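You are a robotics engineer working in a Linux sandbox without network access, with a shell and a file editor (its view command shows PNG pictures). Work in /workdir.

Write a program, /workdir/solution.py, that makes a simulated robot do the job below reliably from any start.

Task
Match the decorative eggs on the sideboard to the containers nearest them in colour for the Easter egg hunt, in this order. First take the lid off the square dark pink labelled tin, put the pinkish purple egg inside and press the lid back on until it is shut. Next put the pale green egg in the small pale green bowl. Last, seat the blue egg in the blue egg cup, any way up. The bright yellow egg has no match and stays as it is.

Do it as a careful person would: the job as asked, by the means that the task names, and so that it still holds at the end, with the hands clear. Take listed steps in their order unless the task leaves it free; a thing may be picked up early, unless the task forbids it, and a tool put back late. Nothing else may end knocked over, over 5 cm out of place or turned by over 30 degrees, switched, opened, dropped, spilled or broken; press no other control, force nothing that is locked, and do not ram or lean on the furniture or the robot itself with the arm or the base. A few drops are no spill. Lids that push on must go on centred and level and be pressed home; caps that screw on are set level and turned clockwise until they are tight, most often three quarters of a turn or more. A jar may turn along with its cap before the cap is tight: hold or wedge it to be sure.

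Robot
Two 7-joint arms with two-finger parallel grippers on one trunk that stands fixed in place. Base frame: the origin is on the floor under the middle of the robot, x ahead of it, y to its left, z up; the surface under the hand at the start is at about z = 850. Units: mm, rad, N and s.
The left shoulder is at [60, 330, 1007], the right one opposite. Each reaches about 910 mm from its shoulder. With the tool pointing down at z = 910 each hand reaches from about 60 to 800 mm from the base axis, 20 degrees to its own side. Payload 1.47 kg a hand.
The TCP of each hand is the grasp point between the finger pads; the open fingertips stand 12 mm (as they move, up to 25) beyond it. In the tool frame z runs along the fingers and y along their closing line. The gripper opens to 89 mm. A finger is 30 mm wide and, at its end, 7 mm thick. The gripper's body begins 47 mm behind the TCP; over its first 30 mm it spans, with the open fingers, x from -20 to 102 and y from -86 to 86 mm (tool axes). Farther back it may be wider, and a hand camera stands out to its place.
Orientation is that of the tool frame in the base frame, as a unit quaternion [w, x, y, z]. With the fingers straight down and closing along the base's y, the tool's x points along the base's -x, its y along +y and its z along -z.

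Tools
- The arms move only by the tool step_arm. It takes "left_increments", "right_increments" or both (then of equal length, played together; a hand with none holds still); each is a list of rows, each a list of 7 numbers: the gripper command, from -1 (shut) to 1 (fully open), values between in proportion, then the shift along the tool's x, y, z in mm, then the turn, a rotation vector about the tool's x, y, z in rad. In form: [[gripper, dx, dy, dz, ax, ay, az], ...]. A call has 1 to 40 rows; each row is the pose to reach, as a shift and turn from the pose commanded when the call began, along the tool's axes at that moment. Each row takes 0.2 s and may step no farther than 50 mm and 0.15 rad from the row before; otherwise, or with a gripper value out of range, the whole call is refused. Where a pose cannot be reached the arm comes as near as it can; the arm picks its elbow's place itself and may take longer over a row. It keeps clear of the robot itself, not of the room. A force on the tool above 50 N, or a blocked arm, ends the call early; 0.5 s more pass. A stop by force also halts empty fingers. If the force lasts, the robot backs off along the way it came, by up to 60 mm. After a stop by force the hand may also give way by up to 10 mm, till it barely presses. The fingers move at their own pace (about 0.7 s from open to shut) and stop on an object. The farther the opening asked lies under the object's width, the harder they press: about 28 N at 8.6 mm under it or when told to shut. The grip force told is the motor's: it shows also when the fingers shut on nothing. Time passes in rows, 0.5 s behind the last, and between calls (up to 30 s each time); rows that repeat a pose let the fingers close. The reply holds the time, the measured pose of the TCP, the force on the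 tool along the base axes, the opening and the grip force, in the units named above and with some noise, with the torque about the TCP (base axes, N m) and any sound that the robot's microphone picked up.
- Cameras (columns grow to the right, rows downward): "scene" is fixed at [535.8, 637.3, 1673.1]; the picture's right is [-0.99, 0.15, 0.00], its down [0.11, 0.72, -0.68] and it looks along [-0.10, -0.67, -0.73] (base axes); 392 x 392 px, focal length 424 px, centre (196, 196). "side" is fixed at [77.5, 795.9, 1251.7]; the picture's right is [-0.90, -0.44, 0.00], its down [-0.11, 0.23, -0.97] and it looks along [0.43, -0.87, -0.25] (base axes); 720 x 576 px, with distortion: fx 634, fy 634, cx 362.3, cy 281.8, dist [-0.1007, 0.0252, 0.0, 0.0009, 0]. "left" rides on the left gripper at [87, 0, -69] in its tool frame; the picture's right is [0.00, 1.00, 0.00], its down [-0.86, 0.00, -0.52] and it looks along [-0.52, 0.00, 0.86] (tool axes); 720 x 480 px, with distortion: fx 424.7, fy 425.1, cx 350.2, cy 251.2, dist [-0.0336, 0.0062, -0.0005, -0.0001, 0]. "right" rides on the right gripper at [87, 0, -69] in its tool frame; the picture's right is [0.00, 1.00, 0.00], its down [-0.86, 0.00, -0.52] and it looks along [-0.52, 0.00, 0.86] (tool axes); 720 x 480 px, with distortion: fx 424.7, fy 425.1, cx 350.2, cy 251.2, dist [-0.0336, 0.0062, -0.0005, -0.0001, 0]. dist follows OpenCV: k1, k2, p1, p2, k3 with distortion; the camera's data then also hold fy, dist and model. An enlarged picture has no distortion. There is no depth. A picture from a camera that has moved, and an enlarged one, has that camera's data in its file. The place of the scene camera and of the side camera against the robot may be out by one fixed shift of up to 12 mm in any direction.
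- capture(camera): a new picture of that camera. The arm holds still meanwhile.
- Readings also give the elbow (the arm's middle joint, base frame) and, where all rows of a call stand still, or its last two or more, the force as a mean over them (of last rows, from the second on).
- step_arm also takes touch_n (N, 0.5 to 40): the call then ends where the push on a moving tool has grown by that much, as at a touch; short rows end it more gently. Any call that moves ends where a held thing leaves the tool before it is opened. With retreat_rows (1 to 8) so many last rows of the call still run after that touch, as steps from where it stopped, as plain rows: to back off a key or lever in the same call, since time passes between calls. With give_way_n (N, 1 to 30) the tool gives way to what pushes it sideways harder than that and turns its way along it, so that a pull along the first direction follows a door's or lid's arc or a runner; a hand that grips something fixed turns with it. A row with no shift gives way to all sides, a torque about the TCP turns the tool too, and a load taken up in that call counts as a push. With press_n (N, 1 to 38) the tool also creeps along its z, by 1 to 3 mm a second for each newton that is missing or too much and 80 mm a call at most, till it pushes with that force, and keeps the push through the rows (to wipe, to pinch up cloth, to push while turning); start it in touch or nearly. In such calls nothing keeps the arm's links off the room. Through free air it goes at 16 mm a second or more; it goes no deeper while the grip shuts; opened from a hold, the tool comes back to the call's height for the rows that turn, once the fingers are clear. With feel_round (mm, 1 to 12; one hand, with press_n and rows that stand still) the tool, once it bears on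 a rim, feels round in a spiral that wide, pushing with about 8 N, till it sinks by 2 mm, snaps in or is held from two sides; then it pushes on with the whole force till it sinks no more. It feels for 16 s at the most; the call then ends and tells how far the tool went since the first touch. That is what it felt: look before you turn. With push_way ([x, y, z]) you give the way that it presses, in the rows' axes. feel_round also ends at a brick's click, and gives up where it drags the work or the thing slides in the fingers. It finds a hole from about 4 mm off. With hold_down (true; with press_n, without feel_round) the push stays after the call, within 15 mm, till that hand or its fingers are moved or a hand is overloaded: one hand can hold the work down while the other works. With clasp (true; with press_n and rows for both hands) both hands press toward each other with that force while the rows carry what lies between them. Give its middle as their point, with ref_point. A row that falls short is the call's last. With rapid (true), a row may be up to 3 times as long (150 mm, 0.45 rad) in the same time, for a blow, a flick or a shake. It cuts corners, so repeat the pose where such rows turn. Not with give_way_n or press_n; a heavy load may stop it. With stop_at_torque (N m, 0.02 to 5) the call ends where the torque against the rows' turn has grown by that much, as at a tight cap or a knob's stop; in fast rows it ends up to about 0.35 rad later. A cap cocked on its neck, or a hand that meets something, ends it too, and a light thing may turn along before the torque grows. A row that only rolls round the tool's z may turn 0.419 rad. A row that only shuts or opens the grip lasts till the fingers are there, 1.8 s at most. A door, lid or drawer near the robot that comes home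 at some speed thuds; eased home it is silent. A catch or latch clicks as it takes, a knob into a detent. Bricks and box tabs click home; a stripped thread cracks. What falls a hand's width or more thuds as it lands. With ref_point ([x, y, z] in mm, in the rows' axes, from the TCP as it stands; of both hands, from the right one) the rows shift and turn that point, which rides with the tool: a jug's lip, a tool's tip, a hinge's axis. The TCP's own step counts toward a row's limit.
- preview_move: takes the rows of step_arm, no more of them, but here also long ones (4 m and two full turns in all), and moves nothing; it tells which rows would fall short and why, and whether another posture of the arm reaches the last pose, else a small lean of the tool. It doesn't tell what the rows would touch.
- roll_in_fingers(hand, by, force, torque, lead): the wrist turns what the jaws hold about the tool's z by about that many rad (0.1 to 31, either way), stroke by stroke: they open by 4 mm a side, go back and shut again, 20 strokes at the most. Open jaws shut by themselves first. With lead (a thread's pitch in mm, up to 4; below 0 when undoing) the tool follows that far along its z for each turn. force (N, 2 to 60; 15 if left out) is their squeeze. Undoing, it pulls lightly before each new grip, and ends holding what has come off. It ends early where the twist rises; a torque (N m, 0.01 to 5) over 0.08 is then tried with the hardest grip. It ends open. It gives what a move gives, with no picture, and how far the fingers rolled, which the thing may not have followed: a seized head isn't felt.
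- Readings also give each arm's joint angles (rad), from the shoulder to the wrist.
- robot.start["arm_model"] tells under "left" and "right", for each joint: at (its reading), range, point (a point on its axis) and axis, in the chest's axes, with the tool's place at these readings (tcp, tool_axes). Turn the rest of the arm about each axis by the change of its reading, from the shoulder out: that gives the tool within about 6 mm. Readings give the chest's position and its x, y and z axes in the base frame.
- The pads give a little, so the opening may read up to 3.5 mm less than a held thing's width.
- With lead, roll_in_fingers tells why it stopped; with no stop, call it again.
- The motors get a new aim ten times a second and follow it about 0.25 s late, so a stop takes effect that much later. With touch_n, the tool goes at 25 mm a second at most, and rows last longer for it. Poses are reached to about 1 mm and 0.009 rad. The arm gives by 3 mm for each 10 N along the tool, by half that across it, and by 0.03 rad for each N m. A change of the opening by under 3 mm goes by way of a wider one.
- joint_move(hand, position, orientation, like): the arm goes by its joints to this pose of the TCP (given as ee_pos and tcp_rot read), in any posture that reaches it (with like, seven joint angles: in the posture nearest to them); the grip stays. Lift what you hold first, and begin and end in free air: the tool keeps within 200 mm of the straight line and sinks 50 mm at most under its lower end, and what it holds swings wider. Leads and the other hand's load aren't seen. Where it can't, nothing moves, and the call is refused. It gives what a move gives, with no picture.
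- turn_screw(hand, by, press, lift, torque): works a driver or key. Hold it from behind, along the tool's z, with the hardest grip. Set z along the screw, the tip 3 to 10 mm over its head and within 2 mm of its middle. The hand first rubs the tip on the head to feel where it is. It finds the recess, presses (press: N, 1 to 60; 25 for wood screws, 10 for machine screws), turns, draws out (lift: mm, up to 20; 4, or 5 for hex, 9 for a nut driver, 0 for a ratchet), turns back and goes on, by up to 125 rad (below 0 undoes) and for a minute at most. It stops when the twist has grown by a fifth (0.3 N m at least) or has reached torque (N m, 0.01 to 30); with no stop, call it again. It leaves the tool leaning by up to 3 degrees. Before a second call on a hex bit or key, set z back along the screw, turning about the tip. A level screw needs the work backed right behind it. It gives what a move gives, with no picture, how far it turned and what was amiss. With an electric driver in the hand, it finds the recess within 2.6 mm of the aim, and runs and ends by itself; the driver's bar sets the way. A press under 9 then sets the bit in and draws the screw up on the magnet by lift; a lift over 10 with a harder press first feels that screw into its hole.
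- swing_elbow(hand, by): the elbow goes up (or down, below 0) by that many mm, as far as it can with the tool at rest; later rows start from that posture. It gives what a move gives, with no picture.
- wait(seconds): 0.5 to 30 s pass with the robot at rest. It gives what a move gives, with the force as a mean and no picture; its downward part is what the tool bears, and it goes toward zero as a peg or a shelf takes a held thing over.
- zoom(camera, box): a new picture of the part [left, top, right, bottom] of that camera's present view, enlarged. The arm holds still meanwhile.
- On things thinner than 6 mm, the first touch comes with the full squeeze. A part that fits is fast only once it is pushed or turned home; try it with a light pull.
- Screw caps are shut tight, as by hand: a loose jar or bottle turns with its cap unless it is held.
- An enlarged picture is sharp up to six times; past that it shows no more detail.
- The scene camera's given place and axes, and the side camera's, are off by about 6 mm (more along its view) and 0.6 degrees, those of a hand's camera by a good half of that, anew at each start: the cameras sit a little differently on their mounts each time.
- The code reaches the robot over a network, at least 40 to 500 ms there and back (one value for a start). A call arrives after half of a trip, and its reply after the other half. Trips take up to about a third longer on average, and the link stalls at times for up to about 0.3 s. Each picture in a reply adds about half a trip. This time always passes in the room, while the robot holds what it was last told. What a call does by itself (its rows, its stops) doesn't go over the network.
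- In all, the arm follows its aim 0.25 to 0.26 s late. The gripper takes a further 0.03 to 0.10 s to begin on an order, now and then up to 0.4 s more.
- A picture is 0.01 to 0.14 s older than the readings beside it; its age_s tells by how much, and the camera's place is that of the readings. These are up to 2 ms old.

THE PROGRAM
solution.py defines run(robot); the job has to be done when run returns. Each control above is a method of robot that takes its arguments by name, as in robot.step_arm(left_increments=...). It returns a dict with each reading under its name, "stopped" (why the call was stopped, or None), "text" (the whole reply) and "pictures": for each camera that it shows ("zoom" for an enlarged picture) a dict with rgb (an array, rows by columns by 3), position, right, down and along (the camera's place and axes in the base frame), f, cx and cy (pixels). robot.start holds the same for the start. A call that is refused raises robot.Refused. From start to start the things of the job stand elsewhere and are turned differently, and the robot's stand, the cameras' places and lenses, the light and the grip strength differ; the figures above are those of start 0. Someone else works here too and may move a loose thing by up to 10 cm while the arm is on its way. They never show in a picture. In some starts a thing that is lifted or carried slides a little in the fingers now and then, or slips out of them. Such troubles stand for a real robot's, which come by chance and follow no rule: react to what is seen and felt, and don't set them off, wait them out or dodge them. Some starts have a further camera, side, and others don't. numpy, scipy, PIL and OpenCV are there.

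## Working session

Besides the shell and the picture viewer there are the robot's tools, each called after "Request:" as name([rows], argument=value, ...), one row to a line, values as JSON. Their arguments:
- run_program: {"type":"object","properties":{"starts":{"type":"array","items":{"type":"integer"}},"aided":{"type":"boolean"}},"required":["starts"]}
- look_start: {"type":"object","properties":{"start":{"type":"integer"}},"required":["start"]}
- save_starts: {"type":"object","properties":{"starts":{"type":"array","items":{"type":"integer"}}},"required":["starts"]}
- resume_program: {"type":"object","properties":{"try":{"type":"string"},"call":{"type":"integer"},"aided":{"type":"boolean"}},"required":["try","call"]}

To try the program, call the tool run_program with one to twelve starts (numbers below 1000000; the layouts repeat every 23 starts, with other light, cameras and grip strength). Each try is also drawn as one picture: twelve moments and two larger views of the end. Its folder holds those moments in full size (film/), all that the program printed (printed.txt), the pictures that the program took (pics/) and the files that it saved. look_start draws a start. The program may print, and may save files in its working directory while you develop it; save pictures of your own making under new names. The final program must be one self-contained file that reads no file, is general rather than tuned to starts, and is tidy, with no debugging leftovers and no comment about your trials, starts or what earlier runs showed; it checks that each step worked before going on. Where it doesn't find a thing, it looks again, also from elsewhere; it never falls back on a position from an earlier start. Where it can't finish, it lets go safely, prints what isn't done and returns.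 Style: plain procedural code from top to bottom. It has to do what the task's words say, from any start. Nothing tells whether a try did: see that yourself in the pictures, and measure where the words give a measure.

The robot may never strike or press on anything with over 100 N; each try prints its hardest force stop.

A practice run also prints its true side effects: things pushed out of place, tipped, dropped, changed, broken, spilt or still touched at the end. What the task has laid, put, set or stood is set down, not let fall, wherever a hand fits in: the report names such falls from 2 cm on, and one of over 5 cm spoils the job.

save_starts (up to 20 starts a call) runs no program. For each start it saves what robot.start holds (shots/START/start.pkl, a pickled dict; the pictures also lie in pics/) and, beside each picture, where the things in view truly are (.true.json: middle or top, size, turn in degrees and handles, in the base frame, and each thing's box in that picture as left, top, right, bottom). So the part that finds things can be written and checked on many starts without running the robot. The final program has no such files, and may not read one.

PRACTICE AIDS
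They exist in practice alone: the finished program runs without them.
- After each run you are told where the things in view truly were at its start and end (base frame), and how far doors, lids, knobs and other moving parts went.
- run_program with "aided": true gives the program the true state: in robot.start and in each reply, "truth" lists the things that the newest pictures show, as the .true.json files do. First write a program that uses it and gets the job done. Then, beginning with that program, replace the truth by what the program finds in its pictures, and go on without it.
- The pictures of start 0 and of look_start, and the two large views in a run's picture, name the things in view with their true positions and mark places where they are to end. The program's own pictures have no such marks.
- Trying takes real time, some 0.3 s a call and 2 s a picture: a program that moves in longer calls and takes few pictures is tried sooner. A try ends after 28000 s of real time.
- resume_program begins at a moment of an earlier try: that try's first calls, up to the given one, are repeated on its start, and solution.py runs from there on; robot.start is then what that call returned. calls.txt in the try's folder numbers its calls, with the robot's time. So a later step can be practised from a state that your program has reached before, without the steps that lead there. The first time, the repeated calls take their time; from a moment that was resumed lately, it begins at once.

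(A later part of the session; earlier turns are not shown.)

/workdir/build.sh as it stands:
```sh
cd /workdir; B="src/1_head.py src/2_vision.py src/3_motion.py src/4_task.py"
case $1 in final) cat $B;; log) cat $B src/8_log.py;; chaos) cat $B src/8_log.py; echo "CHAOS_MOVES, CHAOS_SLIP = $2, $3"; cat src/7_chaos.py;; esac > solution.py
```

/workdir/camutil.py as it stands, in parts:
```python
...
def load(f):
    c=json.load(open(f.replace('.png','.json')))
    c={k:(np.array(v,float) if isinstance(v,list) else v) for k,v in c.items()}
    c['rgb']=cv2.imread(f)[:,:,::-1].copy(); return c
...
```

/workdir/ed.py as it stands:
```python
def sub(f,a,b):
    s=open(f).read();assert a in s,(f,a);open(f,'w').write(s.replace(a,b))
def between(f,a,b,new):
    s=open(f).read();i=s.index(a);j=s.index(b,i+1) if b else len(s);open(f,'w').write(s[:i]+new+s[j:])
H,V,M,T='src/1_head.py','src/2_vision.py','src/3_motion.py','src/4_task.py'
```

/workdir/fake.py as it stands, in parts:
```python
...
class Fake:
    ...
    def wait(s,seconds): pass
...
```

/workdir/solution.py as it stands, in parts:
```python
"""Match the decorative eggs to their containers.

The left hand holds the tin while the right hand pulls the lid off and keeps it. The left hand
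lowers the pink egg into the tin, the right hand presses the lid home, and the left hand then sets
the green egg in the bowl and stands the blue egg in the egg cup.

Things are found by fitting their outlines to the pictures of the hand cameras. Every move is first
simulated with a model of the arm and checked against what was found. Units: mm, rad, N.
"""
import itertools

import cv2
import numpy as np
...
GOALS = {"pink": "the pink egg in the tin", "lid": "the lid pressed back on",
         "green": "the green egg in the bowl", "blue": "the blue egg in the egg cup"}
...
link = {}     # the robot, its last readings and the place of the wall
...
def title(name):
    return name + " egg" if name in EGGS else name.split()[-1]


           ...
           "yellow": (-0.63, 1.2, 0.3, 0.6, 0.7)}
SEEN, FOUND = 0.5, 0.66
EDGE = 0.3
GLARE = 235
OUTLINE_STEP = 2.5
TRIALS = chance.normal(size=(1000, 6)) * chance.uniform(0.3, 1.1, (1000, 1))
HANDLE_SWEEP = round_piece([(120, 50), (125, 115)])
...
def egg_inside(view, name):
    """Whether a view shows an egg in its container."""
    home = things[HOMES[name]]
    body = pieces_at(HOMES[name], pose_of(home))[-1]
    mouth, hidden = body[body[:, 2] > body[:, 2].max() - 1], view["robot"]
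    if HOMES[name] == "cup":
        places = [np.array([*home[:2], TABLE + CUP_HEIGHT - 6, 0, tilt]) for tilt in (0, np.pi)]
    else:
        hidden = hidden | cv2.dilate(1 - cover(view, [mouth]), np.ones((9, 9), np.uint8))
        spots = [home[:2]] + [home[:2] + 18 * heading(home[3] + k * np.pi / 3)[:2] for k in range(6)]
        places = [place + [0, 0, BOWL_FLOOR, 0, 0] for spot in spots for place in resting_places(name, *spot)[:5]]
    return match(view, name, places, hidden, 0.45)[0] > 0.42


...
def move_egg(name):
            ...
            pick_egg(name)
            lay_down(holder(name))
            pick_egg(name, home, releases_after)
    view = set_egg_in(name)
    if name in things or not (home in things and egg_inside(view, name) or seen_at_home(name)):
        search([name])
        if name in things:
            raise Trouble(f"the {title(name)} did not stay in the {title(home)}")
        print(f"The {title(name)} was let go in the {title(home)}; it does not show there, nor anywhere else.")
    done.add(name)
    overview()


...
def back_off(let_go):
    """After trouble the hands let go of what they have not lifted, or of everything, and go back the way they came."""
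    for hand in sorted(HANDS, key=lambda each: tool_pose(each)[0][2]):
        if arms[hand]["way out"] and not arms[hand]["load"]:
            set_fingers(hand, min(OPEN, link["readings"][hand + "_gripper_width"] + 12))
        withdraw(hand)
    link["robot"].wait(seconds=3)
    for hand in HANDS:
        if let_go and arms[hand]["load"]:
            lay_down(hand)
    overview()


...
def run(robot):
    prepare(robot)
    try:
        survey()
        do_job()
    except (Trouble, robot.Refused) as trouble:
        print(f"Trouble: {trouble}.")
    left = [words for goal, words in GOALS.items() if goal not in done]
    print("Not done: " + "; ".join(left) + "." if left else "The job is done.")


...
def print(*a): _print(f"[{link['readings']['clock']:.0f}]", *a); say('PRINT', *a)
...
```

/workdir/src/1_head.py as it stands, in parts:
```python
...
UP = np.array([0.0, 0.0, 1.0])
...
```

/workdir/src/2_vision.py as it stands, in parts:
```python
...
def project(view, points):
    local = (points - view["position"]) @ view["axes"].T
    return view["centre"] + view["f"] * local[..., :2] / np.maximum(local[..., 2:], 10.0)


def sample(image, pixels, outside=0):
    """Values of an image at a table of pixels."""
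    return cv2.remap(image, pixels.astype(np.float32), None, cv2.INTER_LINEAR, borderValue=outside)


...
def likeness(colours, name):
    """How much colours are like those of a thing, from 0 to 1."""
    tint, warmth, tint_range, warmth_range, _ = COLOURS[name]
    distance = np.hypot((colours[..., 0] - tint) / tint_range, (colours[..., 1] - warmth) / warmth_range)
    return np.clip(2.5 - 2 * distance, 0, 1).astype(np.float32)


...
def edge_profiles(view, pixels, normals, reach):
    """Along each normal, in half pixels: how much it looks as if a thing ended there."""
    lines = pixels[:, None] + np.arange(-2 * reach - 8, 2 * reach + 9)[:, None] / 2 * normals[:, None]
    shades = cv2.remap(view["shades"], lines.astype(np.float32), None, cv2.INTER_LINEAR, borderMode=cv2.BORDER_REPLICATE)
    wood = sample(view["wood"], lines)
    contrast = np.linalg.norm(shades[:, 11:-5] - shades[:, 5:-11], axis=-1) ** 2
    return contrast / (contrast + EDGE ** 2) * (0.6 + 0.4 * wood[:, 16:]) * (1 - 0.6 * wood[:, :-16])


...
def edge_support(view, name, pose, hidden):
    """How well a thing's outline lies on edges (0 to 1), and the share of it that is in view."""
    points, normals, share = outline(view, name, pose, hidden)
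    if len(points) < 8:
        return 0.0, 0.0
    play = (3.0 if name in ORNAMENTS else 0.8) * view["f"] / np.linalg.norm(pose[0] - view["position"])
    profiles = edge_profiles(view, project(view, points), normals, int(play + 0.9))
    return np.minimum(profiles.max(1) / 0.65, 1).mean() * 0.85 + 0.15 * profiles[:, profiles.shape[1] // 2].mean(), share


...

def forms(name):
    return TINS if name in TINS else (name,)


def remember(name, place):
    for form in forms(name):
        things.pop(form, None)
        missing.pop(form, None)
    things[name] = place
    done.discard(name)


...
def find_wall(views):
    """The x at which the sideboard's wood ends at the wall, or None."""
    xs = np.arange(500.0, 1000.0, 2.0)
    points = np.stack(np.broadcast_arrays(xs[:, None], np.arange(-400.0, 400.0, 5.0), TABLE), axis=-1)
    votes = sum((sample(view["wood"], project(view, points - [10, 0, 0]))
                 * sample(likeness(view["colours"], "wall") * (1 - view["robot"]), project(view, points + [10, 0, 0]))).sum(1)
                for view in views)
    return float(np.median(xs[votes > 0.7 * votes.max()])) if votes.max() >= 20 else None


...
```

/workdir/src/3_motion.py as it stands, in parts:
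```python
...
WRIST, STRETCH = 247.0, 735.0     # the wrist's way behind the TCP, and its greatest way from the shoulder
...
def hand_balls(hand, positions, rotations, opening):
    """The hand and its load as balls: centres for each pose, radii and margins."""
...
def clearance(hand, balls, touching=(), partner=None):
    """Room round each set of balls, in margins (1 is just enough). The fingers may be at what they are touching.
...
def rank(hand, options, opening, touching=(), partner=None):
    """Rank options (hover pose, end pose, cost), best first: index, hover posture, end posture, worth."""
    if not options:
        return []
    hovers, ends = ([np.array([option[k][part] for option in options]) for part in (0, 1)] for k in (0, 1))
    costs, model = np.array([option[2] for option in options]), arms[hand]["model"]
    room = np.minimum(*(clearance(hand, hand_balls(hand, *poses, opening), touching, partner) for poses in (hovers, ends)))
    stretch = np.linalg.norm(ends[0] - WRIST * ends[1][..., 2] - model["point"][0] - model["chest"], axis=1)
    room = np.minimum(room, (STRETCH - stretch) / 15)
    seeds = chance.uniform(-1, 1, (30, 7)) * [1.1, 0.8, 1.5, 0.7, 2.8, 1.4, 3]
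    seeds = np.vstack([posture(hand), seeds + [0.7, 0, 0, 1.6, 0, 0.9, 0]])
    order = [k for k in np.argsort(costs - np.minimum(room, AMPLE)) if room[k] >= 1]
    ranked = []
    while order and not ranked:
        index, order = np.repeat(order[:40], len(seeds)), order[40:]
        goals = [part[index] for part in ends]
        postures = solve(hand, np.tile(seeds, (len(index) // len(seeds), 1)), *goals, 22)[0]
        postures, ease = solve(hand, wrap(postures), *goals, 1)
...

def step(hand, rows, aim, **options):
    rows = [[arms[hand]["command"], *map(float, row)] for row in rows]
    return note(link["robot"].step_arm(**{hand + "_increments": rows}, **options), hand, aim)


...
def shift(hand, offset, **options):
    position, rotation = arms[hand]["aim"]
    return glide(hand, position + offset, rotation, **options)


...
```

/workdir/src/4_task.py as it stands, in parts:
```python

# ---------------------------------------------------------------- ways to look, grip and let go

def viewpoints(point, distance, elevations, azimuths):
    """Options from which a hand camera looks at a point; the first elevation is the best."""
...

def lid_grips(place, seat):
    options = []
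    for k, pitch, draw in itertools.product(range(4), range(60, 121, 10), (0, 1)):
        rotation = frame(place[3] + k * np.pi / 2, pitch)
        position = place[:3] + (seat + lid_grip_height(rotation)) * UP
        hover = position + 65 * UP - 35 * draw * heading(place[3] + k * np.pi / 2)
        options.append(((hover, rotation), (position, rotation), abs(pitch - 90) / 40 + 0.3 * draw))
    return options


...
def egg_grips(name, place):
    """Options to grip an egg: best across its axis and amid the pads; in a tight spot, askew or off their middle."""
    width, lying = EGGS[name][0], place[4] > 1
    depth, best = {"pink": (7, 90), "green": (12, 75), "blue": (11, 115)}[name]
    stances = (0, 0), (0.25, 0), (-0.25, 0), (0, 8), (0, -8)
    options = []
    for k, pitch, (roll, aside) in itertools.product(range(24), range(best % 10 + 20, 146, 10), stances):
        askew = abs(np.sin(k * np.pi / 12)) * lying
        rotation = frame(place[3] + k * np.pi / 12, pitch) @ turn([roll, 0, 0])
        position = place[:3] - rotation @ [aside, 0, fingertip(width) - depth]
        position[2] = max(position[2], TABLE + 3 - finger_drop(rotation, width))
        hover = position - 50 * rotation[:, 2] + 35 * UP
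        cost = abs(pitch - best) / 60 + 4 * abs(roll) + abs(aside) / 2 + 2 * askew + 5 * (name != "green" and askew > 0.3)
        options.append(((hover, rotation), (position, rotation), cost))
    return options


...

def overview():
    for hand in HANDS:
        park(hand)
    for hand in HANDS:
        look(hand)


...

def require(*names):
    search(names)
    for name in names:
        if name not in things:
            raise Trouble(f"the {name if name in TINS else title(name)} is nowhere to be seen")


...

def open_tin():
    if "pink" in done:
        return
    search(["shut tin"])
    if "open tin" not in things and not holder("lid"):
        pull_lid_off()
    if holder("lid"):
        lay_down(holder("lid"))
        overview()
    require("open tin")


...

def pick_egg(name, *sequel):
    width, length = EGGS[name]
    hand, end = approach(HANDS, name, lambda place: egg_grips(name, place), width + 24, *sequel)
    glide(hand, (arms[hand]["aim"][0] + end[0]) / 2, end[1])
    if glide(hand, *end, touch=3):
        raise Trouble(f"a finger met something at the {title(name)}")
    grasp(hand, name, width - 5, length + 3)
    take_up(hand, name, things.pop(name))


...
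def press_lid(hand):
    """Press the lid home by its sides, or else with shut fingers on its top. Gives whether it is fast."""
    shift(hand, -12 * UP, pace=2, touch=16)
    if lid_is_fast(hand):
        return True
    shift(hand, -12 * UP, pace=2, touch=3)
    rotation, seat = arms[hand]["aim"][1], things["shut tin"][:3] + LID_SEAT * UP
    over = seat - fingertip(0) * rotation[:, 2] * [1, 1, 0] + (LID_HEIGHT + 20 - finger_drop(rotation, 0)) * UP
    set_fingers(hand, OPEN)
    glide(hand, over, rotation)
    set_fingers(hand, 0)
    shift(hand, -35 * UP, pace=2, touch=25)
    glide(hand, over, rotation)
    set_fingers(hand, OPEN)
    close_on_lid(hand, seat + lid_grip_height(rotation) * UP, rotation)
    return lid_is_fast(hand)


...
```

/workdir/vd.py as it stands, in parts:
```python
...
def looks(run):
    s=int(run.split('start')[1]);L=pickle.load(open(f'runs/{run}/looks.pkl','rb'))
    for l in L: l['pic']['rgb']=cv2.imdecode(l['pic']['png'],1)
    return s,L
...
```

View /workdir/view/one.jpg

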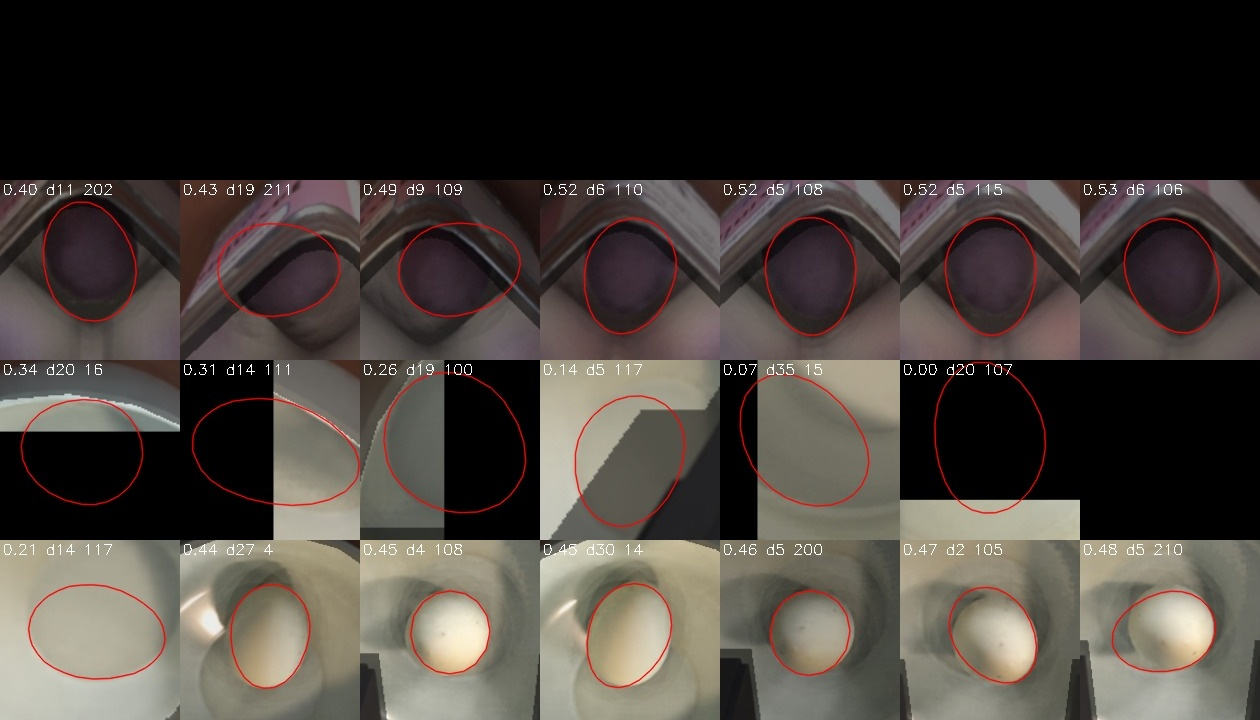

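```bash
cd /workdir && cat > e4.py <<'EOF'
from ed import *
between(H,'"""Match the decorative','import itertools','''"""Match the decorative eggs to their containers.

One hand pulls the lid off the tin while the other holds the tin, and lays the lid on the sideboard.
The pink egg is lowered into the tin; the lid is set on again, pressed home and tried with a light
pull. Then the green egg is set in the bowl and the blue egg in the egg cup. Each step is done by
whichever hand has more room for it.

Things are found by fitting their outlines to the pictures of the hand cameras, and once more from
close by before they are touched. Every move is first simulated with a model of the arm and checked
against what was found. Units: mm, rad, N.
"""
''')
sub(V,'SEEN, FOUND = 0.5, 0.66\nEDGE = 0.3\nGLARE = 235\nOUTLINE_STEP = 2.5\n',
'''# How well a thing must match: in a container, where it was before, and at a new place.
INSIDE, SEEN, FOUND = 0.42, 0.5, 0.66
EDGE = 0.3           # the contrast of a fair edge
GLARE = 235          # brighter pixels have lost their colour
OUTLINE_STEP = 2.5   # pixels
''')
sub(V,'hidden, 0.45)[0] > 0.42','hidden, 0.45)[0] > INSIDE')
sub(T,'''        print(f"The {title(name)} was let go in the {title(home)}; it does not show there, nor anywhere else.")''',
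'''        print(f"Not confirmed: {GOALS[name]}. It was let go there and shows nowhere else.")''')
sub(T,'''    link["robot"].wait(seconds=3)
''','''    link["robot"].wait(seconds=3)   # what has fallen must come to rest before it is looked for
''')
between(T,'    left = [words for goal',None,'''    for goal in GOALS:
        if goal not in done:
            print(f"Not done: {GOALS[goal]}.")
''')
EOF
python3 e4.py; bash build.sh final; awk 'length>120{print FILENAME":"FNR": "length}' src/[1-4]*.py; python3 -m pyflakes solution.py 2>&1 | head; python3 - <<'EOF'
import ast,re
s=open('/workdir/solution.py').read();t=ast.parse(s)
for n in t.body:
    names=[n.name] if hasattr(n,'name') else [x.id for tg in getattr(n,'targets',[]) for x in ast.walk(tg) if isinstance(x,ast.Name)]
    for k in names:
        if len(re.findall(r'\b'+k+r'\b',s))<2: print('unused',k)
print([n.name for n in t.body if isinstance(n,ast.FunctionDef) and not ast.get_docstring(n)])
EOF
```

```text
src/2_vision.py:171: 121
src/2_vision.py:204: 121
src/2_vision.py:374: 126
src/3_motion.py:148: 123
src/4_task.py:71: 122
python3.13: No module named pyflakes
unused run
['holder', 'title', 'turn', 'heading', 'wrap', 'round_piece', 'square_piece', 'egg_piece', 'pose_of', 'displaced', 'pieces_at', 'project', 'load_pose', 'forms', 'remember', 'lose', 'other_hand', 'posture', 'tool_pose', 'step', 'shift', 'lid_grips', 'overview', 'best_hand', 'known', 'require', 'close_on_lid', 'grip_tin', 'open_tin', 'pick_egg', 'run']
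```

```bash
cd /workdir && grep -h STRAYED runs/0{17,18,20,21,22,23,24,25}*/log.txt | cut -c8-; grep -H REFUSED runs/02[1-5]*/log.txt | sed 's/.position.*like/like/' | cut -c1-330 | head -20; python3 - <<'EOF'
import pickle,glob,numpy as np
np.set_printoptions(precision=2,suppress=True,linewidth=170)
Q=[]
for f in glob.glob('/workdir/runs/02[1-5]*/looks.pkl'):
    for l in pickle.load(open(f,'rb')): Q+=[l['readings'][l['hand']+'_joint angles']]
Q=np.array(Q);print(np.percentile(Q,[0,1,10,50,90,99,100],axis=0));print(l['arms']['left']['model']['range'].T)
print(np.unique(Q[Q[:,5]>2.2].round(1),axis=0))
EOF
```

```text
STRAYED [2.3, -0.98, -0.39, 1.58, -0.5, 2.44, -1.47] [1.23, -0.7, -0.26, 1.66, -0.2, 2.15, -2.22]
STRAYED [2.37, -1.0, -0.38, 1.57, -0.52, 2.47, -1.41] [1.23, -0.7, -0.26, 1.66, -0.2, 2.15, -2.22]
STRAYED [2.26, -0.96, -0.39, 1.58, -0.5, 2.42, -1.5] [1.23, -0.69, -0.26, 1.65, -0.2, 2.15, -2.22]
STRAYED [1.24, 0.07, 0.16, 1.84, -0.53, 1.5, -1.34] [1.05, 0.09, 0.37, 1.83, -0.55, 1.51, -1.33]
STRAYED [0.7, -0.0, -0.13, 2.24, -0.99, 0.86, 2.16] [0.91, 0.0, -0.34, 2.24, -1.0, 0.87, 2.17]
STRAYED [0.65, -0.03, 0.03, 2.35, -1.65, 0.79, 2.39] [0.95, -0.03, -0.27, 2.35, -1.65, 0.8, 2.38]
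STRAYED [0.2, -0.03, 0.15, 1.91, 0.16, 1.25, 1.42] [0.62, -0.03, -0.26, 1.91, 0.16, 1.24, 1.43]
STRAYED [-1.62, -1.09, 0.31, 1.52, 0.57, 2.61, 2.17] [-0.79, -0.84, 0.39, 1.62, 0.39, 2.28, 2.88]
STRAYED [-1.75, -1.0, 0.74, 1.31, 0.67, 2.48, 1.61] [-1.32, -0.66, 0.94, 1.38, 0.4, 2.25, 2.03]
[[-1.88 -1.22 -2.01  1.03 -2.55  0.29 -2.72]
 [-0.79 -0.9  -1.44  1.13 -1.32  0.64 -2.68]
 [ 0.26 -0.73 -0.59  1.38 -0.33  0.97 -2.52]
 [ 0.85 -0.3  -0.23  1.67 -0.05  1.43 -1.77]
 [ 1.48  0.58  0.21  2.28  0.6   2.17  1.39]
 [ 1.93  0.97  1.43  2.56  1.38  2.34  2.65]
 [ 2.44  1.39  1.97  2.77  2.38  2.73  2.88]]
[[-3.05 -2.02 -3.05 -0.05 -3.05 -1.66 -3.05]
 [ 3.05  2.06  3.05  3.16  3.05  3.11  3.05]]
[[-1.9 -1.1  0.2  1.5  0.6  2.7  1.6]
 [-1.7 -1.1  0.3  1.5  0.6  2.6  2.4]
 [-1.7 -1.1  0.3  1.5  0.6  2.7  2.1]
 [-1.6 -1.1  0.3  1.5  0.6  2.6  2.2]
 [-0.8 -0.8  0.4  1.6  0.4  2.3  2.9]
 [ 1.5 -0.8 -0.3  1.6 -0.3  2.2 -2. ]
 [ 1.6 -0.8 -0.4  1.6 -0.3  2.2 -2. ]
 [ 1.6 -0.8 -0.3  1.6 -0.3  2.2 -2. ]
 [ 1.7 -0.8 -0.4  1.6 -0.4  2.2 -1.9]
 [ 1.7 -0.8 -0.4  1.6 -0.4  2.3 -1.9]
 [ 1.7 -0.8 -0.4  1.6 -0.3  2.2 -2. ]
 [ 1.7 -0.8 -0.4  1.6 -0.3  2.2 -1.9]
 [ 1.8 -0.8 -0.4  1.6 -0.4  2.2 -1.9]
 [ 1.8 -0.8 -0.4  1.6 -0.4  2.3 -1.9]
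 [ 1.8 -0.8 -0.4  1.6 -0.4  2.3 -1.8]
 [ 1.9 -0.9 -0.4  1.6 -0.4  2.3 -1.8]
 [ 2.  -0.9 -0.4  1.6 -0.4  2.3 -1.7]
 [ 2.1 -0.9 -0.4  1.6 -0.5  2.4 -1.6]
 [ 2.1 -0.9 -0.4  1.6 -0.4  2.3 -1.7]
 [ 2.1 -0.9 -0.4  1.6 -0.4  2.4 -1.6]
 [ 2.3 -1.  -0.4  1.6 -0.5  2.4 -1.5]
 [ 2.4 -1.  -0.4  1.6 -0.5  2.5 -1.3]]
```

```bash
cd /workdir && cat > e5.py <<'EOF'
from ed import *
sub(T,'''    shift(hand, -12 * UP, pace=2, touch=3)
    rotation, seat''','''    if not shift(hand, -12 * UP, pace=2, touch=3):
        return False
    rotation, seat''')
sub(V,'''    shades = cv2.remap(view["shades"], lines.astype(np.float32), None, cv2.INTER_LINEAR, borderMode=cv2.BORDER_REPLICATE)
''','''    shades = cv2.remap(view["shades"], lines.astype(np.float32), None, cv2.INTER_LINEAR,
                       borderMode=cv2.BORDER_REPLICATE)
''')
sub(V,'''    return np.minimum(profiles.max(1) / 0.65, 1).mean() * 0.85 + 0.15 * profiles[:, profiles.shape[1] // 2].mean(), share
''','''    near, exact = np.minimum(profiles.max(1) / 0.65, 1).mean(), profiles[:, profiles.shape[1] // 2].mean()
    return 0.85 * near + 0.15 * exact, share
''')
between(V,'    votes = sum((sample(view["wood"]','    return float(np.median','''    votes = np.zeros(len(xs))
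    for view in views:
        wood = sample(view["wood"], project(view, points - [10, 0, 0]))
        wall = sample(likeness(view["colours"], "wall") * (1 - view["robot"]), project(view, points + [10, 0, 0]))
        votes += (wood * wall).sum(1)
''')
sub(M,'''    room = np.minimum(*(clearance(hand, hand_balls(hand, *poses, opening), touching, partner) for poses in (hovers, ends)))
''','''    rooms = [clearance(hand, hand_balls(hand, *poses, opening), touching, partner) for poses in (hovers, ends)]
''')
sub(M,'''    room = np.minimum(room, (STRETCH - stretch) / 15)
''','''    room = np.min(rooms + [(STRETCH - stretch) / 15], axis=0)
''')
sub(T,'''        cost = abs(pitch - best) / 60 + 4 * abs(roll) + abs(aside) / 2 + 2 * askew + 5 * (name != "green" and askew > 0.3)
        options.append(((hover, rotation), (position, rotation), cost))
''','''        cost = abs(pitch - best) / 60 + 4 * abs(roll) + abs(aside) / 2 + 2 * askew
        options.append(((hover, rotation), (position, rotation), cost + 5 * (name != "green" and askew > 0.3)))
''')
sub(T,'''# ---------------------------------------------------------------- ways to look, grip and let go
''','''# ---------------------------------------------------------------- ways to look, grip and let go
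# An option is a hover pose, an end pose that is reached from it in a straight line, and a cost.
''')
sub(T,'def lid_grips(place, seat):\n','def lid_grips(place, seat):\n    """Options to grip the lid by its sides, where its lower edge is this high over the sideboard."""\n')
sub(T,'def overview():\n','def overview():\n    """Park the hands and look at the sideboard with both cameras."""\n')
sub(T,'def require(*names):\n','def require(*names):\n    """Search for these things if need be; it is trouble if one is not found."""\n')
sub(T,'def open_tin():\n','def open_tin():\n    """Take the lid off, lay it down and see that the tin is open."""\n')
sub(T,'def pick_egg(name, *sequel):\n','def pick_egg(name, *sequel):\n    """Grip an egg and lift it."""\n')
sub(M,'def step(hand, rows, aim, **options):\n','def step(hand, rows, aim, **options):\n    """Play rows of shifts and turns that end at the aim. Gives why they were stopped, or None."""\n')
sub(V,'def forms(name):\n','def forms(name):\n    """The names under which a thing can show: the tin is either shut or open."""\n')
sub(V,'def remember(name, place):\n','def remember(name, place):\n    """Note where a thing stands on the sideboard; an egg that lies there is not in its container."""\n')
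EOF
python3 e5.py; awk 'length>120{print FILENAME":"FNR": "length}' src/[1-4]*.py; bash build.sh log; python3 -c "import solution"; python3 t_start.py 0 6 | tail
```

```text
Traceback (most recent call last):
  File "/workdir/t_start.py", line 12, in <module>
    for v in V[::-1]: recognise(v)
                      ~~~~~~~~~^^^
  File "<string>", line 494, in recognise
  File "<string>", line 470, in check_place
TypeError: match() takes 5 positional arguments but 6 were given
```

Request:
run_program(starts=[212,213,214,215,216,217,218,219,220,221,222,232])

```text
start 212: the program ran to its end; ended at 283 s after 153 calls; force stops 0; side effects: none; picture: runs/026_start212/film.png
truly, at the start (base frame, mm): tea tin middle [513.0, -62.0, 906.0], turned -98.0 degrees; decorative egg middle [443.0, 250.0, 868.0], turned -180.0 degrees; decorative egg middle [619.0, -167.0, 872.0], turned 17.0 degrees; small bowl middle [729.0, 201.0, 873.0], turned -105.0 degrees; decorative egg middle [513.0, 150.0, 868.0], turned -180.0 degrees; egg cup middle [617.0, 76.0, 881.0], turned 174.0 degrees; lid middle [513.0, -62.0, 957.0], turned -98.0 degrees; teapot lid middle [536.0, 447.0, 979.0], turned -120.0 degrees
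truly, at the end (base frame, mm): tea tin middle [514.0, -62.0, 906.0], turned -97.0 degrees; decorative egg middle [514.0, -48.0, 872.0], turned -144.0 degrees; decorative egg middle [745.0, 181.0, 873.0], turned 36.0 degrees; small bowl middle [729.0, 201.0, 873.0], turned -105.0 degrees; decorative egg middle [618.0, 75.0, 906.0], turned -136.0 degrees; egg cup middle [617.0, 76.0, 881.0], turned 174.0 degrees; table lamp switch middle [494.0, -370.0, 942.0], slid to -0.0 (shut 0.0, open 2.0)
truly, parts that move: table lamp switch slides from 0 (shut) to 2 (open) mm: -0 at the start, -0 to -0 on the way, -0 at the end; top right sideboard drawer slides from 0 (shut) to 338 (open) mm: 0 at the start, 0 to 0 on the way, 0 at the end; top left sideboard drawer slides from 0 (shut) to 338 (open) mm: 0 at the start, 0 to 0 on the way, 0 at the end
[281] cpu 44 calls 153 taps 1

start 213: the program ran to its end; ended at 253 s after 135 calls; force stops 0; side effects: none; picture: runs/026_start213/film.png
truly, at the start (base frame, mm): tea tin middle [461.0, -211.0, 906.0], turned -119.0 degrees; decorative egg middle [443.0, 200.0, 868.0], turned -180.0 degrees; decorative egg middle [558.0, -201.0, 872.0], turned 75.0 degrees; small bowl middle [718.0, 140.0, 873.0], turned -148.0 degrees; decorative egg middle [513.0, 100.0, 868.0], turned -180.0 degrees; egg cup middle [408.0, 102.0, 881.0], turned -37.0 degrees; lid middle [461.0, -211.0, 957.0], turned -119.0 degrees; table lamp switch middle [494.0, -420.0, 942.0], slid to -0.0 (shut 0.0, open 2.0); teapot lid middle [536.0, 397.0, 979.0], turned -120.0 degrees; table lamp middle [578.0, -420.0, 1060.0], turned -90.0 degrees
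truly, at the end (base frame, mm): tea tin middle [460.0, -211.0, 906.0], turned -119.0 degrees; decorative egg middle [457.0, -207.0, 872.0], turned -163.0 degrees; decorative egg middle [700.0, 126.0, 873.0], turned 168.0 degrees; small bowl middle [718.0, 140.0, 873.0], turned -148.0 degrees; decorative egg middle [406.0, 102.0, 906.0], turned 117.0 degrees; egg cup middle [408.0, 102.0, 881.0], turned -37.0 degrees; lid middle [460.0, -211.0, 957.0], turned -29.0 degrees
truly, parts that move: table lamp switch slides from 0 (shut) to 2 (open) mm: -0 at the start, -0 to -0 on the way, -0 at the end; top right sideboard drawer slides from 0 (shut) to 338 (open) mm: 0 at the start, 0 to 0 on the way, 0 at the end; top left sideboard drawer slides from 0 (shut) to 338 (open) mm: 0 at the start, 0 to 0 on the way, 0 at the end
[52] slid lid hold [-0.5 -0.  21.7] d [ 0.1 -0.   4.7] [0. 0. 0.]
[252] cpu 47 calls 135 taps 1

start 214: the program ran to its end; ended at 295 s after 146 calls; force stops 0; side effects: none; picture: runs/026_start214/film.png
truly, at the start (base frame, mm): tea tin middle [455.0, -215.0, 906.0], turned 126.0 degrees; decorative egg middle [443.0, 150.0, 868.0], turned 180.0 degrees; decorative egg middle [687.0, -216.0, 872.0], turned -163.0 degrees; small bowl middle [653.0, 96.0, 873.0], turned 158.0 degrees; decorative egg middle [513.0, 50.0, 868.0], turned 180.0 degrees; egg cup middle [432.0, 49.0, 881.0], turned 150.0 degrees; lid middle [455.0, -215.0, 957.0], turned 126.0 degrees; teapot lid middle [536.0, 347.0, 979.0], turned -120.0 degrees; teapot middle [538.0, 350.0, 909.0], turned -120.0 degrees
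truly, at the end (base frame, mm): tea tin middle [457.0, -214.0, 906.0], turned 127.0 degrees; decorative egg middle [467.0, -205.0, 872.0], turned 174.0 degrees; decorative egg middle [630.0, 82.0, 874.0], turned -82.0 degrees; small bowl middle [653.0, 96.0, 873.0], turned 158.0 degrees; decorative egg middle [434.0, 48.0, 906.0], turned -101.0 degrees; egg cup middle [432.0, 49.0, 881.0], turned 150.0 degrees; lid middle [457.0, -214.0, 957.0], turned 127.0 degrees; teapot lid middle [536.0, 347.0, 979.0], turned -120.0 degrees
truly, parts that move: table lamp switch slides from 0 (shut) to 2 (open) mm: -0 at the start, -0 to -0 on the way, -0 at the end; top right sideboard drawer slides from 0 (shut) to 338 (open) mm: 0 at the start, 0 to 0 on the way, 0 at the end; top left sideboard drawer slides from 0 (shut) to 338 (open) mm: 0 at the start, 0 to 0 on the way, 0 at the end
not seen inside blue
[294] cpu 52 calls 146 taps 1

start 215: the program ran to its end; ended at 279 s after 154 calls; force stops 0; side effects: none; picture: runs/026_start215/film.png
truly, at the start (base frame, mm): tea tin middle [461.0, -202.0, 906.0], turned -143.0 degrees; decorative egg middle [443.0, 200.0, 868.0], turned 180.0 degrees; decorative egg middle [640.0, -67.0, 872.0], turned -36.0 degrees; small bowl middle [646.0, 139.0, 873.0], turned 49.0 degrees; decorative egg middle [513.0, 100.0, 868.0], turned 180.0 degrees; egg cup middle [397.0, 118.0, 881.0], turned 30.0 degrees; lid middle [461.0, -202.0, 957.0], turned -143.0 degrees; table lamp switch middle [494.0, -420.0, 942.0], slid to -0.0 (shut 0.0, open 2.0)
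truly, at the end (base frame, mm): tea tin middle [462.0, -204.0, 906.0], turned -143.0 degrees; decorative egg middle [466.0, -197.0, 872.0], turned 170.0 degrees; decorative egg middle [626.0, 157.0, 874.0], turned 70.0 degrees; small bowl middle [646.0, 139.0, 873.0], turned 49.0 degrees; decorative egg middle [396.0, 116.0, 906.0], turned 119.0 degrees; egg cup middle [397.0, 118.0, 881.0], turned 30.0 degrees; lid middle [462.0, -204.0, 957.0], turned 127.0 degrees
truly, parts that move: table lamp switch slides from 0 (shut) to 2 (open) mm: -0 at the start, -0 to -0 on the way, -0 at the end; top right sideboard drawer slides from 0 (shut) to 338 (open) mm: 0 at the start, 0 to 0 on the way, 0 at the end; top left sideboard drawer slides from 0 (shut) to 338 (open) mm: 0 at the start, 0 to 0 on the way, 0 at the end
[24] Trouble: the left arm has no free way.
[279] cpu 59 calls 154 taps 1

start 216: the program ran to its end; ended at 289 s after 157 calls; force stops 0; side effects: none; picture: runs/026_start216/film.png
truly, at the start (base frame, mm): tea tin middle [352.0, -153.0, 906.0], turned -117.0 degrees; decorative egg middle [393.0, 250.0, 868.0], turned -180.0 degrees; decorative egg middle [507.0, -207.0, 872.0], turned -83.0 degrees; small bowl middle [618.0, 175.0, 873.0], turned -97.0 degrees; decorative egg middle [463.0, 150.0, 868.0], turned -180.0 degrees; egg cup middle [527.0, -33.0, 881.0], turned 131.0 degrees; lid middle [352.0, -153.0, 957.0], turned -117.0 degrees; table lamp switch middle [444.0, -370.0, 942.0], slid to -0.0 (shut 0.0, open 2.0); table lamp middle [528.0, -370.0, 1060.0], turned -90.0 degrees; teapot lid middle [486.0, 447.0, 979.0], turned -120.0 degrees
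truly, at the end (base frame, mm): tea tin middle [350.0, -153.0, 906.0], turned -116.0 degrees; decorative egg middle [357.0, -155.0, 872.0], turned 112.0 degrees; decorative egg middle [629.0, 156.0, 873.0], turned -178.0 degrees; small bowl middle [618.0, 175.0, 873.0], turned -97.0 degrees; decorative egg middle [525.0, -33.0, 906.0], turned -164.0 degrees; egg cup middle [527.0, -33.0, 881.0], turned 131.0 degrees; lid middle [350.0, -153.0, 957.0], turned -116.0 degrees; table lamp switch middle [444.0, -370.0, 942.0], slid to -0.0 (shut 0.0, open 2.0)
truly, parts that move: table lamp switch slides from 0 (shut) to 2 (open) mm: -0 at the start, -0 to -0 on the way, -0 at the end; top right sideboard drawer slides from 0 (shut) to 338 (open) mm: 0 at the start, 0 to 0 on the way, 0 at the end; top left sideboard drawer slides from 0 (shut) to 338 (open) mm: 0 at the start, 0 to 0 on the way, 0 at the end; kettle switch turns from 0 (shut) to 14 (open) degrees: 0 at the start, 0 to 0 on the way, 0 at the end
not seen inside pink
[156] slid lid hold [-1.5 -0.  25.4] d [-0.4 -0.   8.8] [-0. -0. -0.]
[288] cpu 52 calls 157 taps 1

start 217: the program ran to its end; ended at 277 s after 158 calls; force stops 0; side effects: none; picture: runs/026_start217/film.png
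truly, at the start (base frame, mm): tea tin middle [405.0, -115.0, 906.0], turned -58.0 degrees; decorative egg middle [393.0, 200.0, 868.0], turned 180.0 degrees; decorative egg middle [561.0, -249.0, 872.0], turned 67.0 degrees; small bowl middle [637.0, 148.0, 873.0], turned -113.0 degrees; decorative egg middle [463.0, 100.0, 868.0], turned 180.0 degrees; egg cup middle [544.0, -114.0, 881.0], turned -72.0 degrees; lid middle [405.0, -115.0, 957.0], turned -58.0 degrees; table lamp switch middle [444.0, -420.0, 942.0], slid to -0.0 (shut 0.0, open 2.0); teapot lid middle [486.0, 397.0, 979.0], turned -120.0 degrees; table lamp middle [528.0, -420.0, 1060.0], turned -90.0 degrees; teapot middle [488.0, 400.0, 909.0], turned -120.0 degrees
truly, at the end (base frame, mm): tea tin middle [404.0, -113.0, 906.0], turned -58.0 degrees; decorative egg middle [419.0, -114.0, 872.0], turned 160.0 degrees; decorative egg middle [643.0, 170.0, 873.0], turned 167.0 degrees; small bowl middle [637.0, 148.0, 873.0], turned -113.0 degrees; decorative egg middle [544.0, -115.0, 905.0], turned 161.0 degrees; egg cup middle [544.0, -114.0, 881.0], turned -72.0 degrees; lid middle [404.0, -113.0, 957.0], turned -148.0 degrees; teapot lid middle [486.0, 397.0, 979.0], turned -120.0 degrees; table lamp switch middle [444.0, -420.0, 942.0], slid to -0.0 (shut 0.0, open 2.0)
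truly, parts that move: table lamp switch slides from 0 (shut) to 2 (open) mm: -0 at the start, -0 to -0 on the way, -0 at the end; top right sideboard drawer slides from 0 (shut) to 338 (open) mm: 0 at the start, 0 to 0 on the way, 0 at the end; top left sideboard drawer slides from 0 (shut) to 338 (open) mm: 0 at the start, 0 to 0 on the way, 0 at the end
[49] slid lid hold [-3.9 -0.  18.5] d [-2.9 -0.   1.6] [-0.  0. -0.]
refused joint_move it found no way there; nothing moved
[276] cpu 47 calls 157 taps 1

start 218: the program ran to its end; ended at 273 s after 150 calls; force stops 0; side effects: none; picture: runs/026_start218/film.png
truly, at the start (base frame, mm): tea tin middle [479.0, -124.0, 906.0], turned -163.0 degrees; decorative egg middle [443.0, 250.0, 868.0], turned 180.0 degrees; decorative egg middle [629.0, -172.0, 872.0], turned -145.0 degrees; small bowl middle [691.0, 191.0, 873.0], turned -59.0 degrees; decorative egg middle [513.0, 150.0, 868.0], turned 180.0 degrees; egg cup middle [608.0, 2.0, 881.0], turned 81.0 degrees; lid middle [479.0, -124.0, 957.0], turned -163.0 degrees; table lamp switch middle [494.0, -370.0, 942.0], slid to -0.0 (shut 0.0, open 2.0); table lamp middle [578.0, -370.0, 1060.0], turned -90.0 degrees
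truly, at the end (base frame, mm): tea tin middle [480.0, -125.0, 906.0], turned -163.0 degrees; decorative egg middle [492.0, -119.0, 872.0], turned 151.0 degrees; decorative egg middle [717.0, 192.0, 873.0], turned -102.0 degrees; small bowl middle [691.0, 191.0, 873.0], turned -59.0 degrees; decorative egg middle [609.0, 1.0, 905.0], turned 177.0 degrees; egg cup middle [608.0, 2.0, 881.0], turned 81.0 degrees; lid middle [480.0, -125.0, 957.0], turned -73.0 degrees; table lamp switch middle [494.0, -370.0, 942.0], slid to -0.0 (shut 0.0, open 2.0)
truly, parts that move: table lamp switch slides from 0 (shut) to 2 (open) mm: -0 at the start, -0 to -0 on the way, -0 at the end; top right sideboard drawer slides from 0 (shut) to 338 (open) mm: 0 at the start, 0 to 0 on the way, 0 at the end; top left sideboard drawer slides from 0 (shut) to 338 (open) mm: 0 at the start, 0 to 0 on the way, 0 at the end
[272] cpu 46 calls 150 taps 1

start 219: the program ran to its end; ended at 265 s after 143 calls; force stops 0; side effects: none; picture: runs/026_start219/film.png
truly, at the start (base frame, mm): tea tin middle [346.0, -210.0, 906.0], turned -140.0 degrees; decorative egg middle [393.0, 200.0, 868.0], turned -180.0 degrees; decorative egg middle [497.0, -222.0, 872.0], turned -149.0 degrees; small bowl middle [592.0, 143.0, 873.0], turned 70.0 degrees; decorative egg middle [463.0, 100.0, 868.0], turned -180.0 degrees; egg cup middle [374.0, 78.0, 881.0], turned 29.0 degrees; lid middle [346.0, -210.0, 957.0], turned -140.0 degrees; teapot lid middle [486.0, 397.0, 979.0], turned -120.0 degrees; table lamp switch middle [444.0, -420.0, 942.0], slid to -0.0 (shut 0.0, open 2.0); teapot middle [488.0, 400.0, 909.0], turned -120.0 degrees; table lamp middle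 [528.0, -420.0, 1060.0], turned -90.0 degrees
truly, at the end (base frame, mm): tea tin middle [346.0, -208.0, 906.0], turned -142.0 degrees; decorative egg middle [357.0, -203.0, 872.0], turned 172.0 degrees; decorative egg middle [584.0, 120.0, 873.0], turned 180.0 degrees; small bowl middle [592.0, 143.0, 873.0], turned 70.0 degrees; decorative egg middle [372.0, 79.0, 905.0], turned -137.0 degrees; egg cup middle [374.0, 78.0, 881.0], turned 29.0 degrees; lid middle [346.0, -208.0, 957.0], turned -141.0 degrees; teapot lid middle [486.0, 397.0, 979.0], turned -120.0 degrees; table lamp switch middle [444.0, -420.0, 942.0], slid to -0.0 (shut 0.0, open 2.0)
truly, parts that move: table lamp switch slides from 0 (shut) to 2 (open) mm: -0 at the start, -0 to -0 on the way, -0 at the end; top right sideboard drawer slides from 0 (shut) to 338 (open) mm: 0 at the start, 0 to 0 on the way, 0 at the end; top left sideboard drawer slides from 0 (shut) to 338 (open) mm: 0 at the start, 0 to 0 on the way, 0 at the end
[51] slid lid hold [ 0.8  0.  20.1] d [-0.5  0.   3.2] [-0.  0.  0.]
[264] cpu 57 calls 143 taps 5

start 220: the program ran to its end; ended at 261 s after 137 calls; force stops 0; side effects: none; picture: runs/026_start220/film.png
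truly, at the start (base frame, mm): tea tin middle [340.0, -199.0, 906.0], turned -93.0 degrees; decorative egg middle [393.0, 200.0, 868.0], turned 180.0 degrees; decorative egg middle [485.0, -124.0, 872.0], turned -154.0 degrees; small bowl middle [641.0, 136.0, 873.0], turned 116.0 degrees; decorative egg middle [463.0, 100.0, 868.0], turned 180.0 degrees; egg cup middle [601.0, -64.0, 881.0], turned 40.0 degrees; lid middle [340.0, -199.0, 957.0], turned -93.0 degrees; teapot lid middle [486.0, 397.0, 979.0], turned -120.0 degrees; table lamp switch middle [444.0, -420.0, 942.0], slid to -0.0 (shut 0.0, open 2.0); teapot middle [488.0, 400.0, 909.0], turned -120.0 degrees; table lamp middle [528.0, -420.0, 1060.0], turned -90.0 degrees; decorative egg middle [653.0, 10.0, 875.0], turned 180.0 degrees
truly, at the end (base frame, mm): tea tin middle [342.0, -197.0, 906.0], turned -93.0 degrees; decorative egg middle [340.0, -188.0, 872.0], turned 136.0 degrees; decorative egg middle [646.0, 161.0, 874.0], turned -165.0 degrees; small bowl middle [641.0, 136.0, 873.0], turned 116.0 degrees; decorative egg middle [602.0, -65.0, 905.0], turned -172.0 degrees; egg cup middle [601.0, -64.0, 881.0], turned 40.0 degrees; lid middle [342.0, -197.0, 957.0], turned -93.0 degrees; teapot lid middle [486.0, 397.0, 979.0], turned -120.0 degrees; table lamp switch middle [444.0, -420.0, 942.0], slid to -0.0 (shut 0.0, open 2.0)
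truly, parts that move: table lamp switch slides from 0 (shut) to 2 (open) mm: -0 at the start, -0 to -0 on the way, -0 at the end; top right sideboard drawer slides from 0 (shut) to 338 (open) mm: 0 at the start, 0 to 0 on the way, 0 at the end; top left sideboard drawer slides from 0 (shut) to 338 (open) mm: 0 at the start, 0 to 0 on the way, 0 at the end
[260] cpu 46 calls 137 taps 1

start 221: the program ran to its end; ended at 273 s after 140 calls; force stops 0; side effects: none; picture: runs/026_start221/film.png
truly, at the start (base frame, mm): tea tin middle [474.0, -214.0, 906.0], turned -5.0 degrees; decorative egg middle [443.0, 150.0, 868.0], turned -180.0 degrees; decorative egg middle [620.0, -133.0, 872.0], turned 85.0 degrees; small bowl middle [643.0, 87.0, 873.0], turned 122.0 degrees; decorative egg middle [513.0, 50.0, 868.0], turned -180.0 degrees; egg cup middle [386.0, -45.0, 881.0], turned -115.0 degrees; lid middle [474.0, -214.0, 957.0], turned -5.0 degrees; table lamp switch middle [494.0, -470.0, 942.0], slid to -0.0 (shut 0.0, open 2.0); table lamp middle [578.0, -470.0, 1060.0], turned -90.0 degrees
truly, at the end (base frame, mm): tea tin middle [477.0, -215.0, 906.0], turned -4.0 degrees; decorative egg middle [465.0, -214.0, 872.0], turned -113.0 degrees; decorative egg middle [636.0, 62.0, 873.0], turned 146.0 degrees; small bowl middle [643.0, 87.0, 873.0], turned 121.0 degrees; decorative egg middle [386.0, -47.0, 906.0], turned 133.0 degrees; egg cup middle [386.0, -45.0, 881.0], turned -115.0 degrees; lid middle [477.0, -215.0, 957.0], turned 86.0 degrees; teapot lid middle [536.0, 347.0, 979.0], turned -120.0 degrees
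truly, parts that move: table lamp switch slides from 0 (shut) to 2 (open) mm: -0 at the start, -0 to -0 on the way, -0 at the end; top right sideboard drawer slides from 0 (shut) to 338 (open) mm: 0 at the start, 0 to 0 on the way, 0 at the end; top left sideboard drawer slides from 0 (shut) to 338 (open) mm: 0 at the start, 0 to 0 on the way, 0 at the end
[272] cpu 45 calls 140 taps 3

start 222: the program ran to its end; ended at 254 s after 140 calls; force stops 0; side effects: none; picture: runs/026_start222/film.png
truly, at the start (base frame, mm): tea tin middle [365.0, -206.0, 906.0], turned 111.0 degrees; decorative egg middle [393.0, 150.0, 868.0], turned 180.0 degrees; decorative egg middle [574.0, -71.0, 872.0], turned -161.0 degrees; small bowl middle [586.0, 66.0, 873.0], turned 179.0 degrees; decorative egg middle [463.0, 50.0, 868.0], turned 180.0 degrees; egg cup middle [341.0, -95.0, 881.0], turned -120.0 degrees; lid middle [365.0, -206.0, 957.0], turned 111.0 degrees; table lamp switch middle [444.0, -470.0, 942.0], slid to -0.0 (shut 0.0, open 2.0)
truly, at the end (base frame, mm): tea tin middle [366.0, -206.0, 906.0], turned 111.0 degrees; decorative egg middle [376.0, -203.0, 872.0], turned 160.0 degrees; decorative egg middle [590.0, 65.0, 878.0], turned -159.0 degrees; small bowl middle [586.0, 66.0, 873.0], turned 179.0 degrees; decorative egg middle [341.0, -96.0, 905.0], turned 134.0 degrees; egg cup middle [341.0, -95.0, 881.0], turned -120.0 degrees; lid middle [366.0, -206.0, 957.0], turned 111.0 degrees; teapot lid middle [486.0, 347.0, 979.0], turned -120.0 degrees
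truly, parts that move: table lamp switch slides from 0 (shut) to 2 (open) mm: -0 at the start, -0 to -0 on the way, -0 at the end; top right sideboard drawer slides from 0 (shut) to 338 (open) mm: 0 at the start, 0 to 0 on the way, 0 at the end; top left sideboard drawer slides from 0 (shut) to 338 (open) mm: 0 at the start, 0 to 0 on the way, 0 at the end
not seen inside green
[253] cpu 50 calls 140 taps 1

start 232: the program ran to its end; ended at 301 s after 167 calls; force stops 0; side effects: none; picture: runs/026_start232/film.png
truly, at the start (base frame, mm): tea tin middle [564.0, -181.0, 906.0], turned 112.0 degrees; decorative egg middle [343.0, 150.0, 868.0], turned 180.0 degrees; decorative egg middle [667.0, -141.0, 866.0], turned 80.0 degrees; small bowl middle [562.0, 95.0, 873.0], turned -137.0 degrees; decorative egg middle [413.0, 50.0, 868.0], turned 180.0 degrees; egg cup middle [319.0, -2.0, 881.0], turned -38.0 degrees; lid middle [564.0, -181.0, 957.0], turned 112.0 degrees; table lamp switch middle [394.0, -470.0, 942.0], slid to -0.0 (shut 0.0, open 2.0); table lamp middle [478.0, -470.0, 1060.0], turned -90.0 degrees; teapot lid middle [436.0, 347.0, 979.0], turned -120.0 degrees
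truly, at the end (base frame, mm): tea tin middle [545.0, -212.0, 906.0], turned 112.0 degrees; decorative egg middle [550.0, -210.0, 872.0], turned 165.0 degrees; decorative egg middle [562.0, 81.0, 873.0], turned -172.0 degrees; small bowl middle [562.0, 95.0, 873.0], turned -137.0 degrees; decorative egg middle [320.0, 0.0, 905.0], turned -173.0 degrees; egg cup middle [319.0, -2.0, 881.0], turned -38.0 degrees; teapot lid middle [436.0, 347.0, 979.0], turned -120.0 degrees; table lamp switch middle [394.0, -470.0, 942.0], slid to -0.0 (shut 0.0, open 2.0); lid middle [545.0, -212.0, 957.0], turned 22.0 degrees; teapot middle [438.0, 350.0, 909.0], turned -120.0 degrees
truly, parts that move: table lamp switch slides from 0 (shut) to 2 (open) mm: -0 at the start, -0 to -0 on the way, -0 at the end; top right sideboard drawer slides from 0 (shut) to 338 (open) mm: 0 at the start, 0 to 0 on the way, 0 at the end; top left sideboard drawer slides from 0 (shut) to 338 (open) mm: 0 at the start, 0 to 0 on the way, 0 at the end
strayed 0.21
[300] cpu 53 calls 167 taps 1
```

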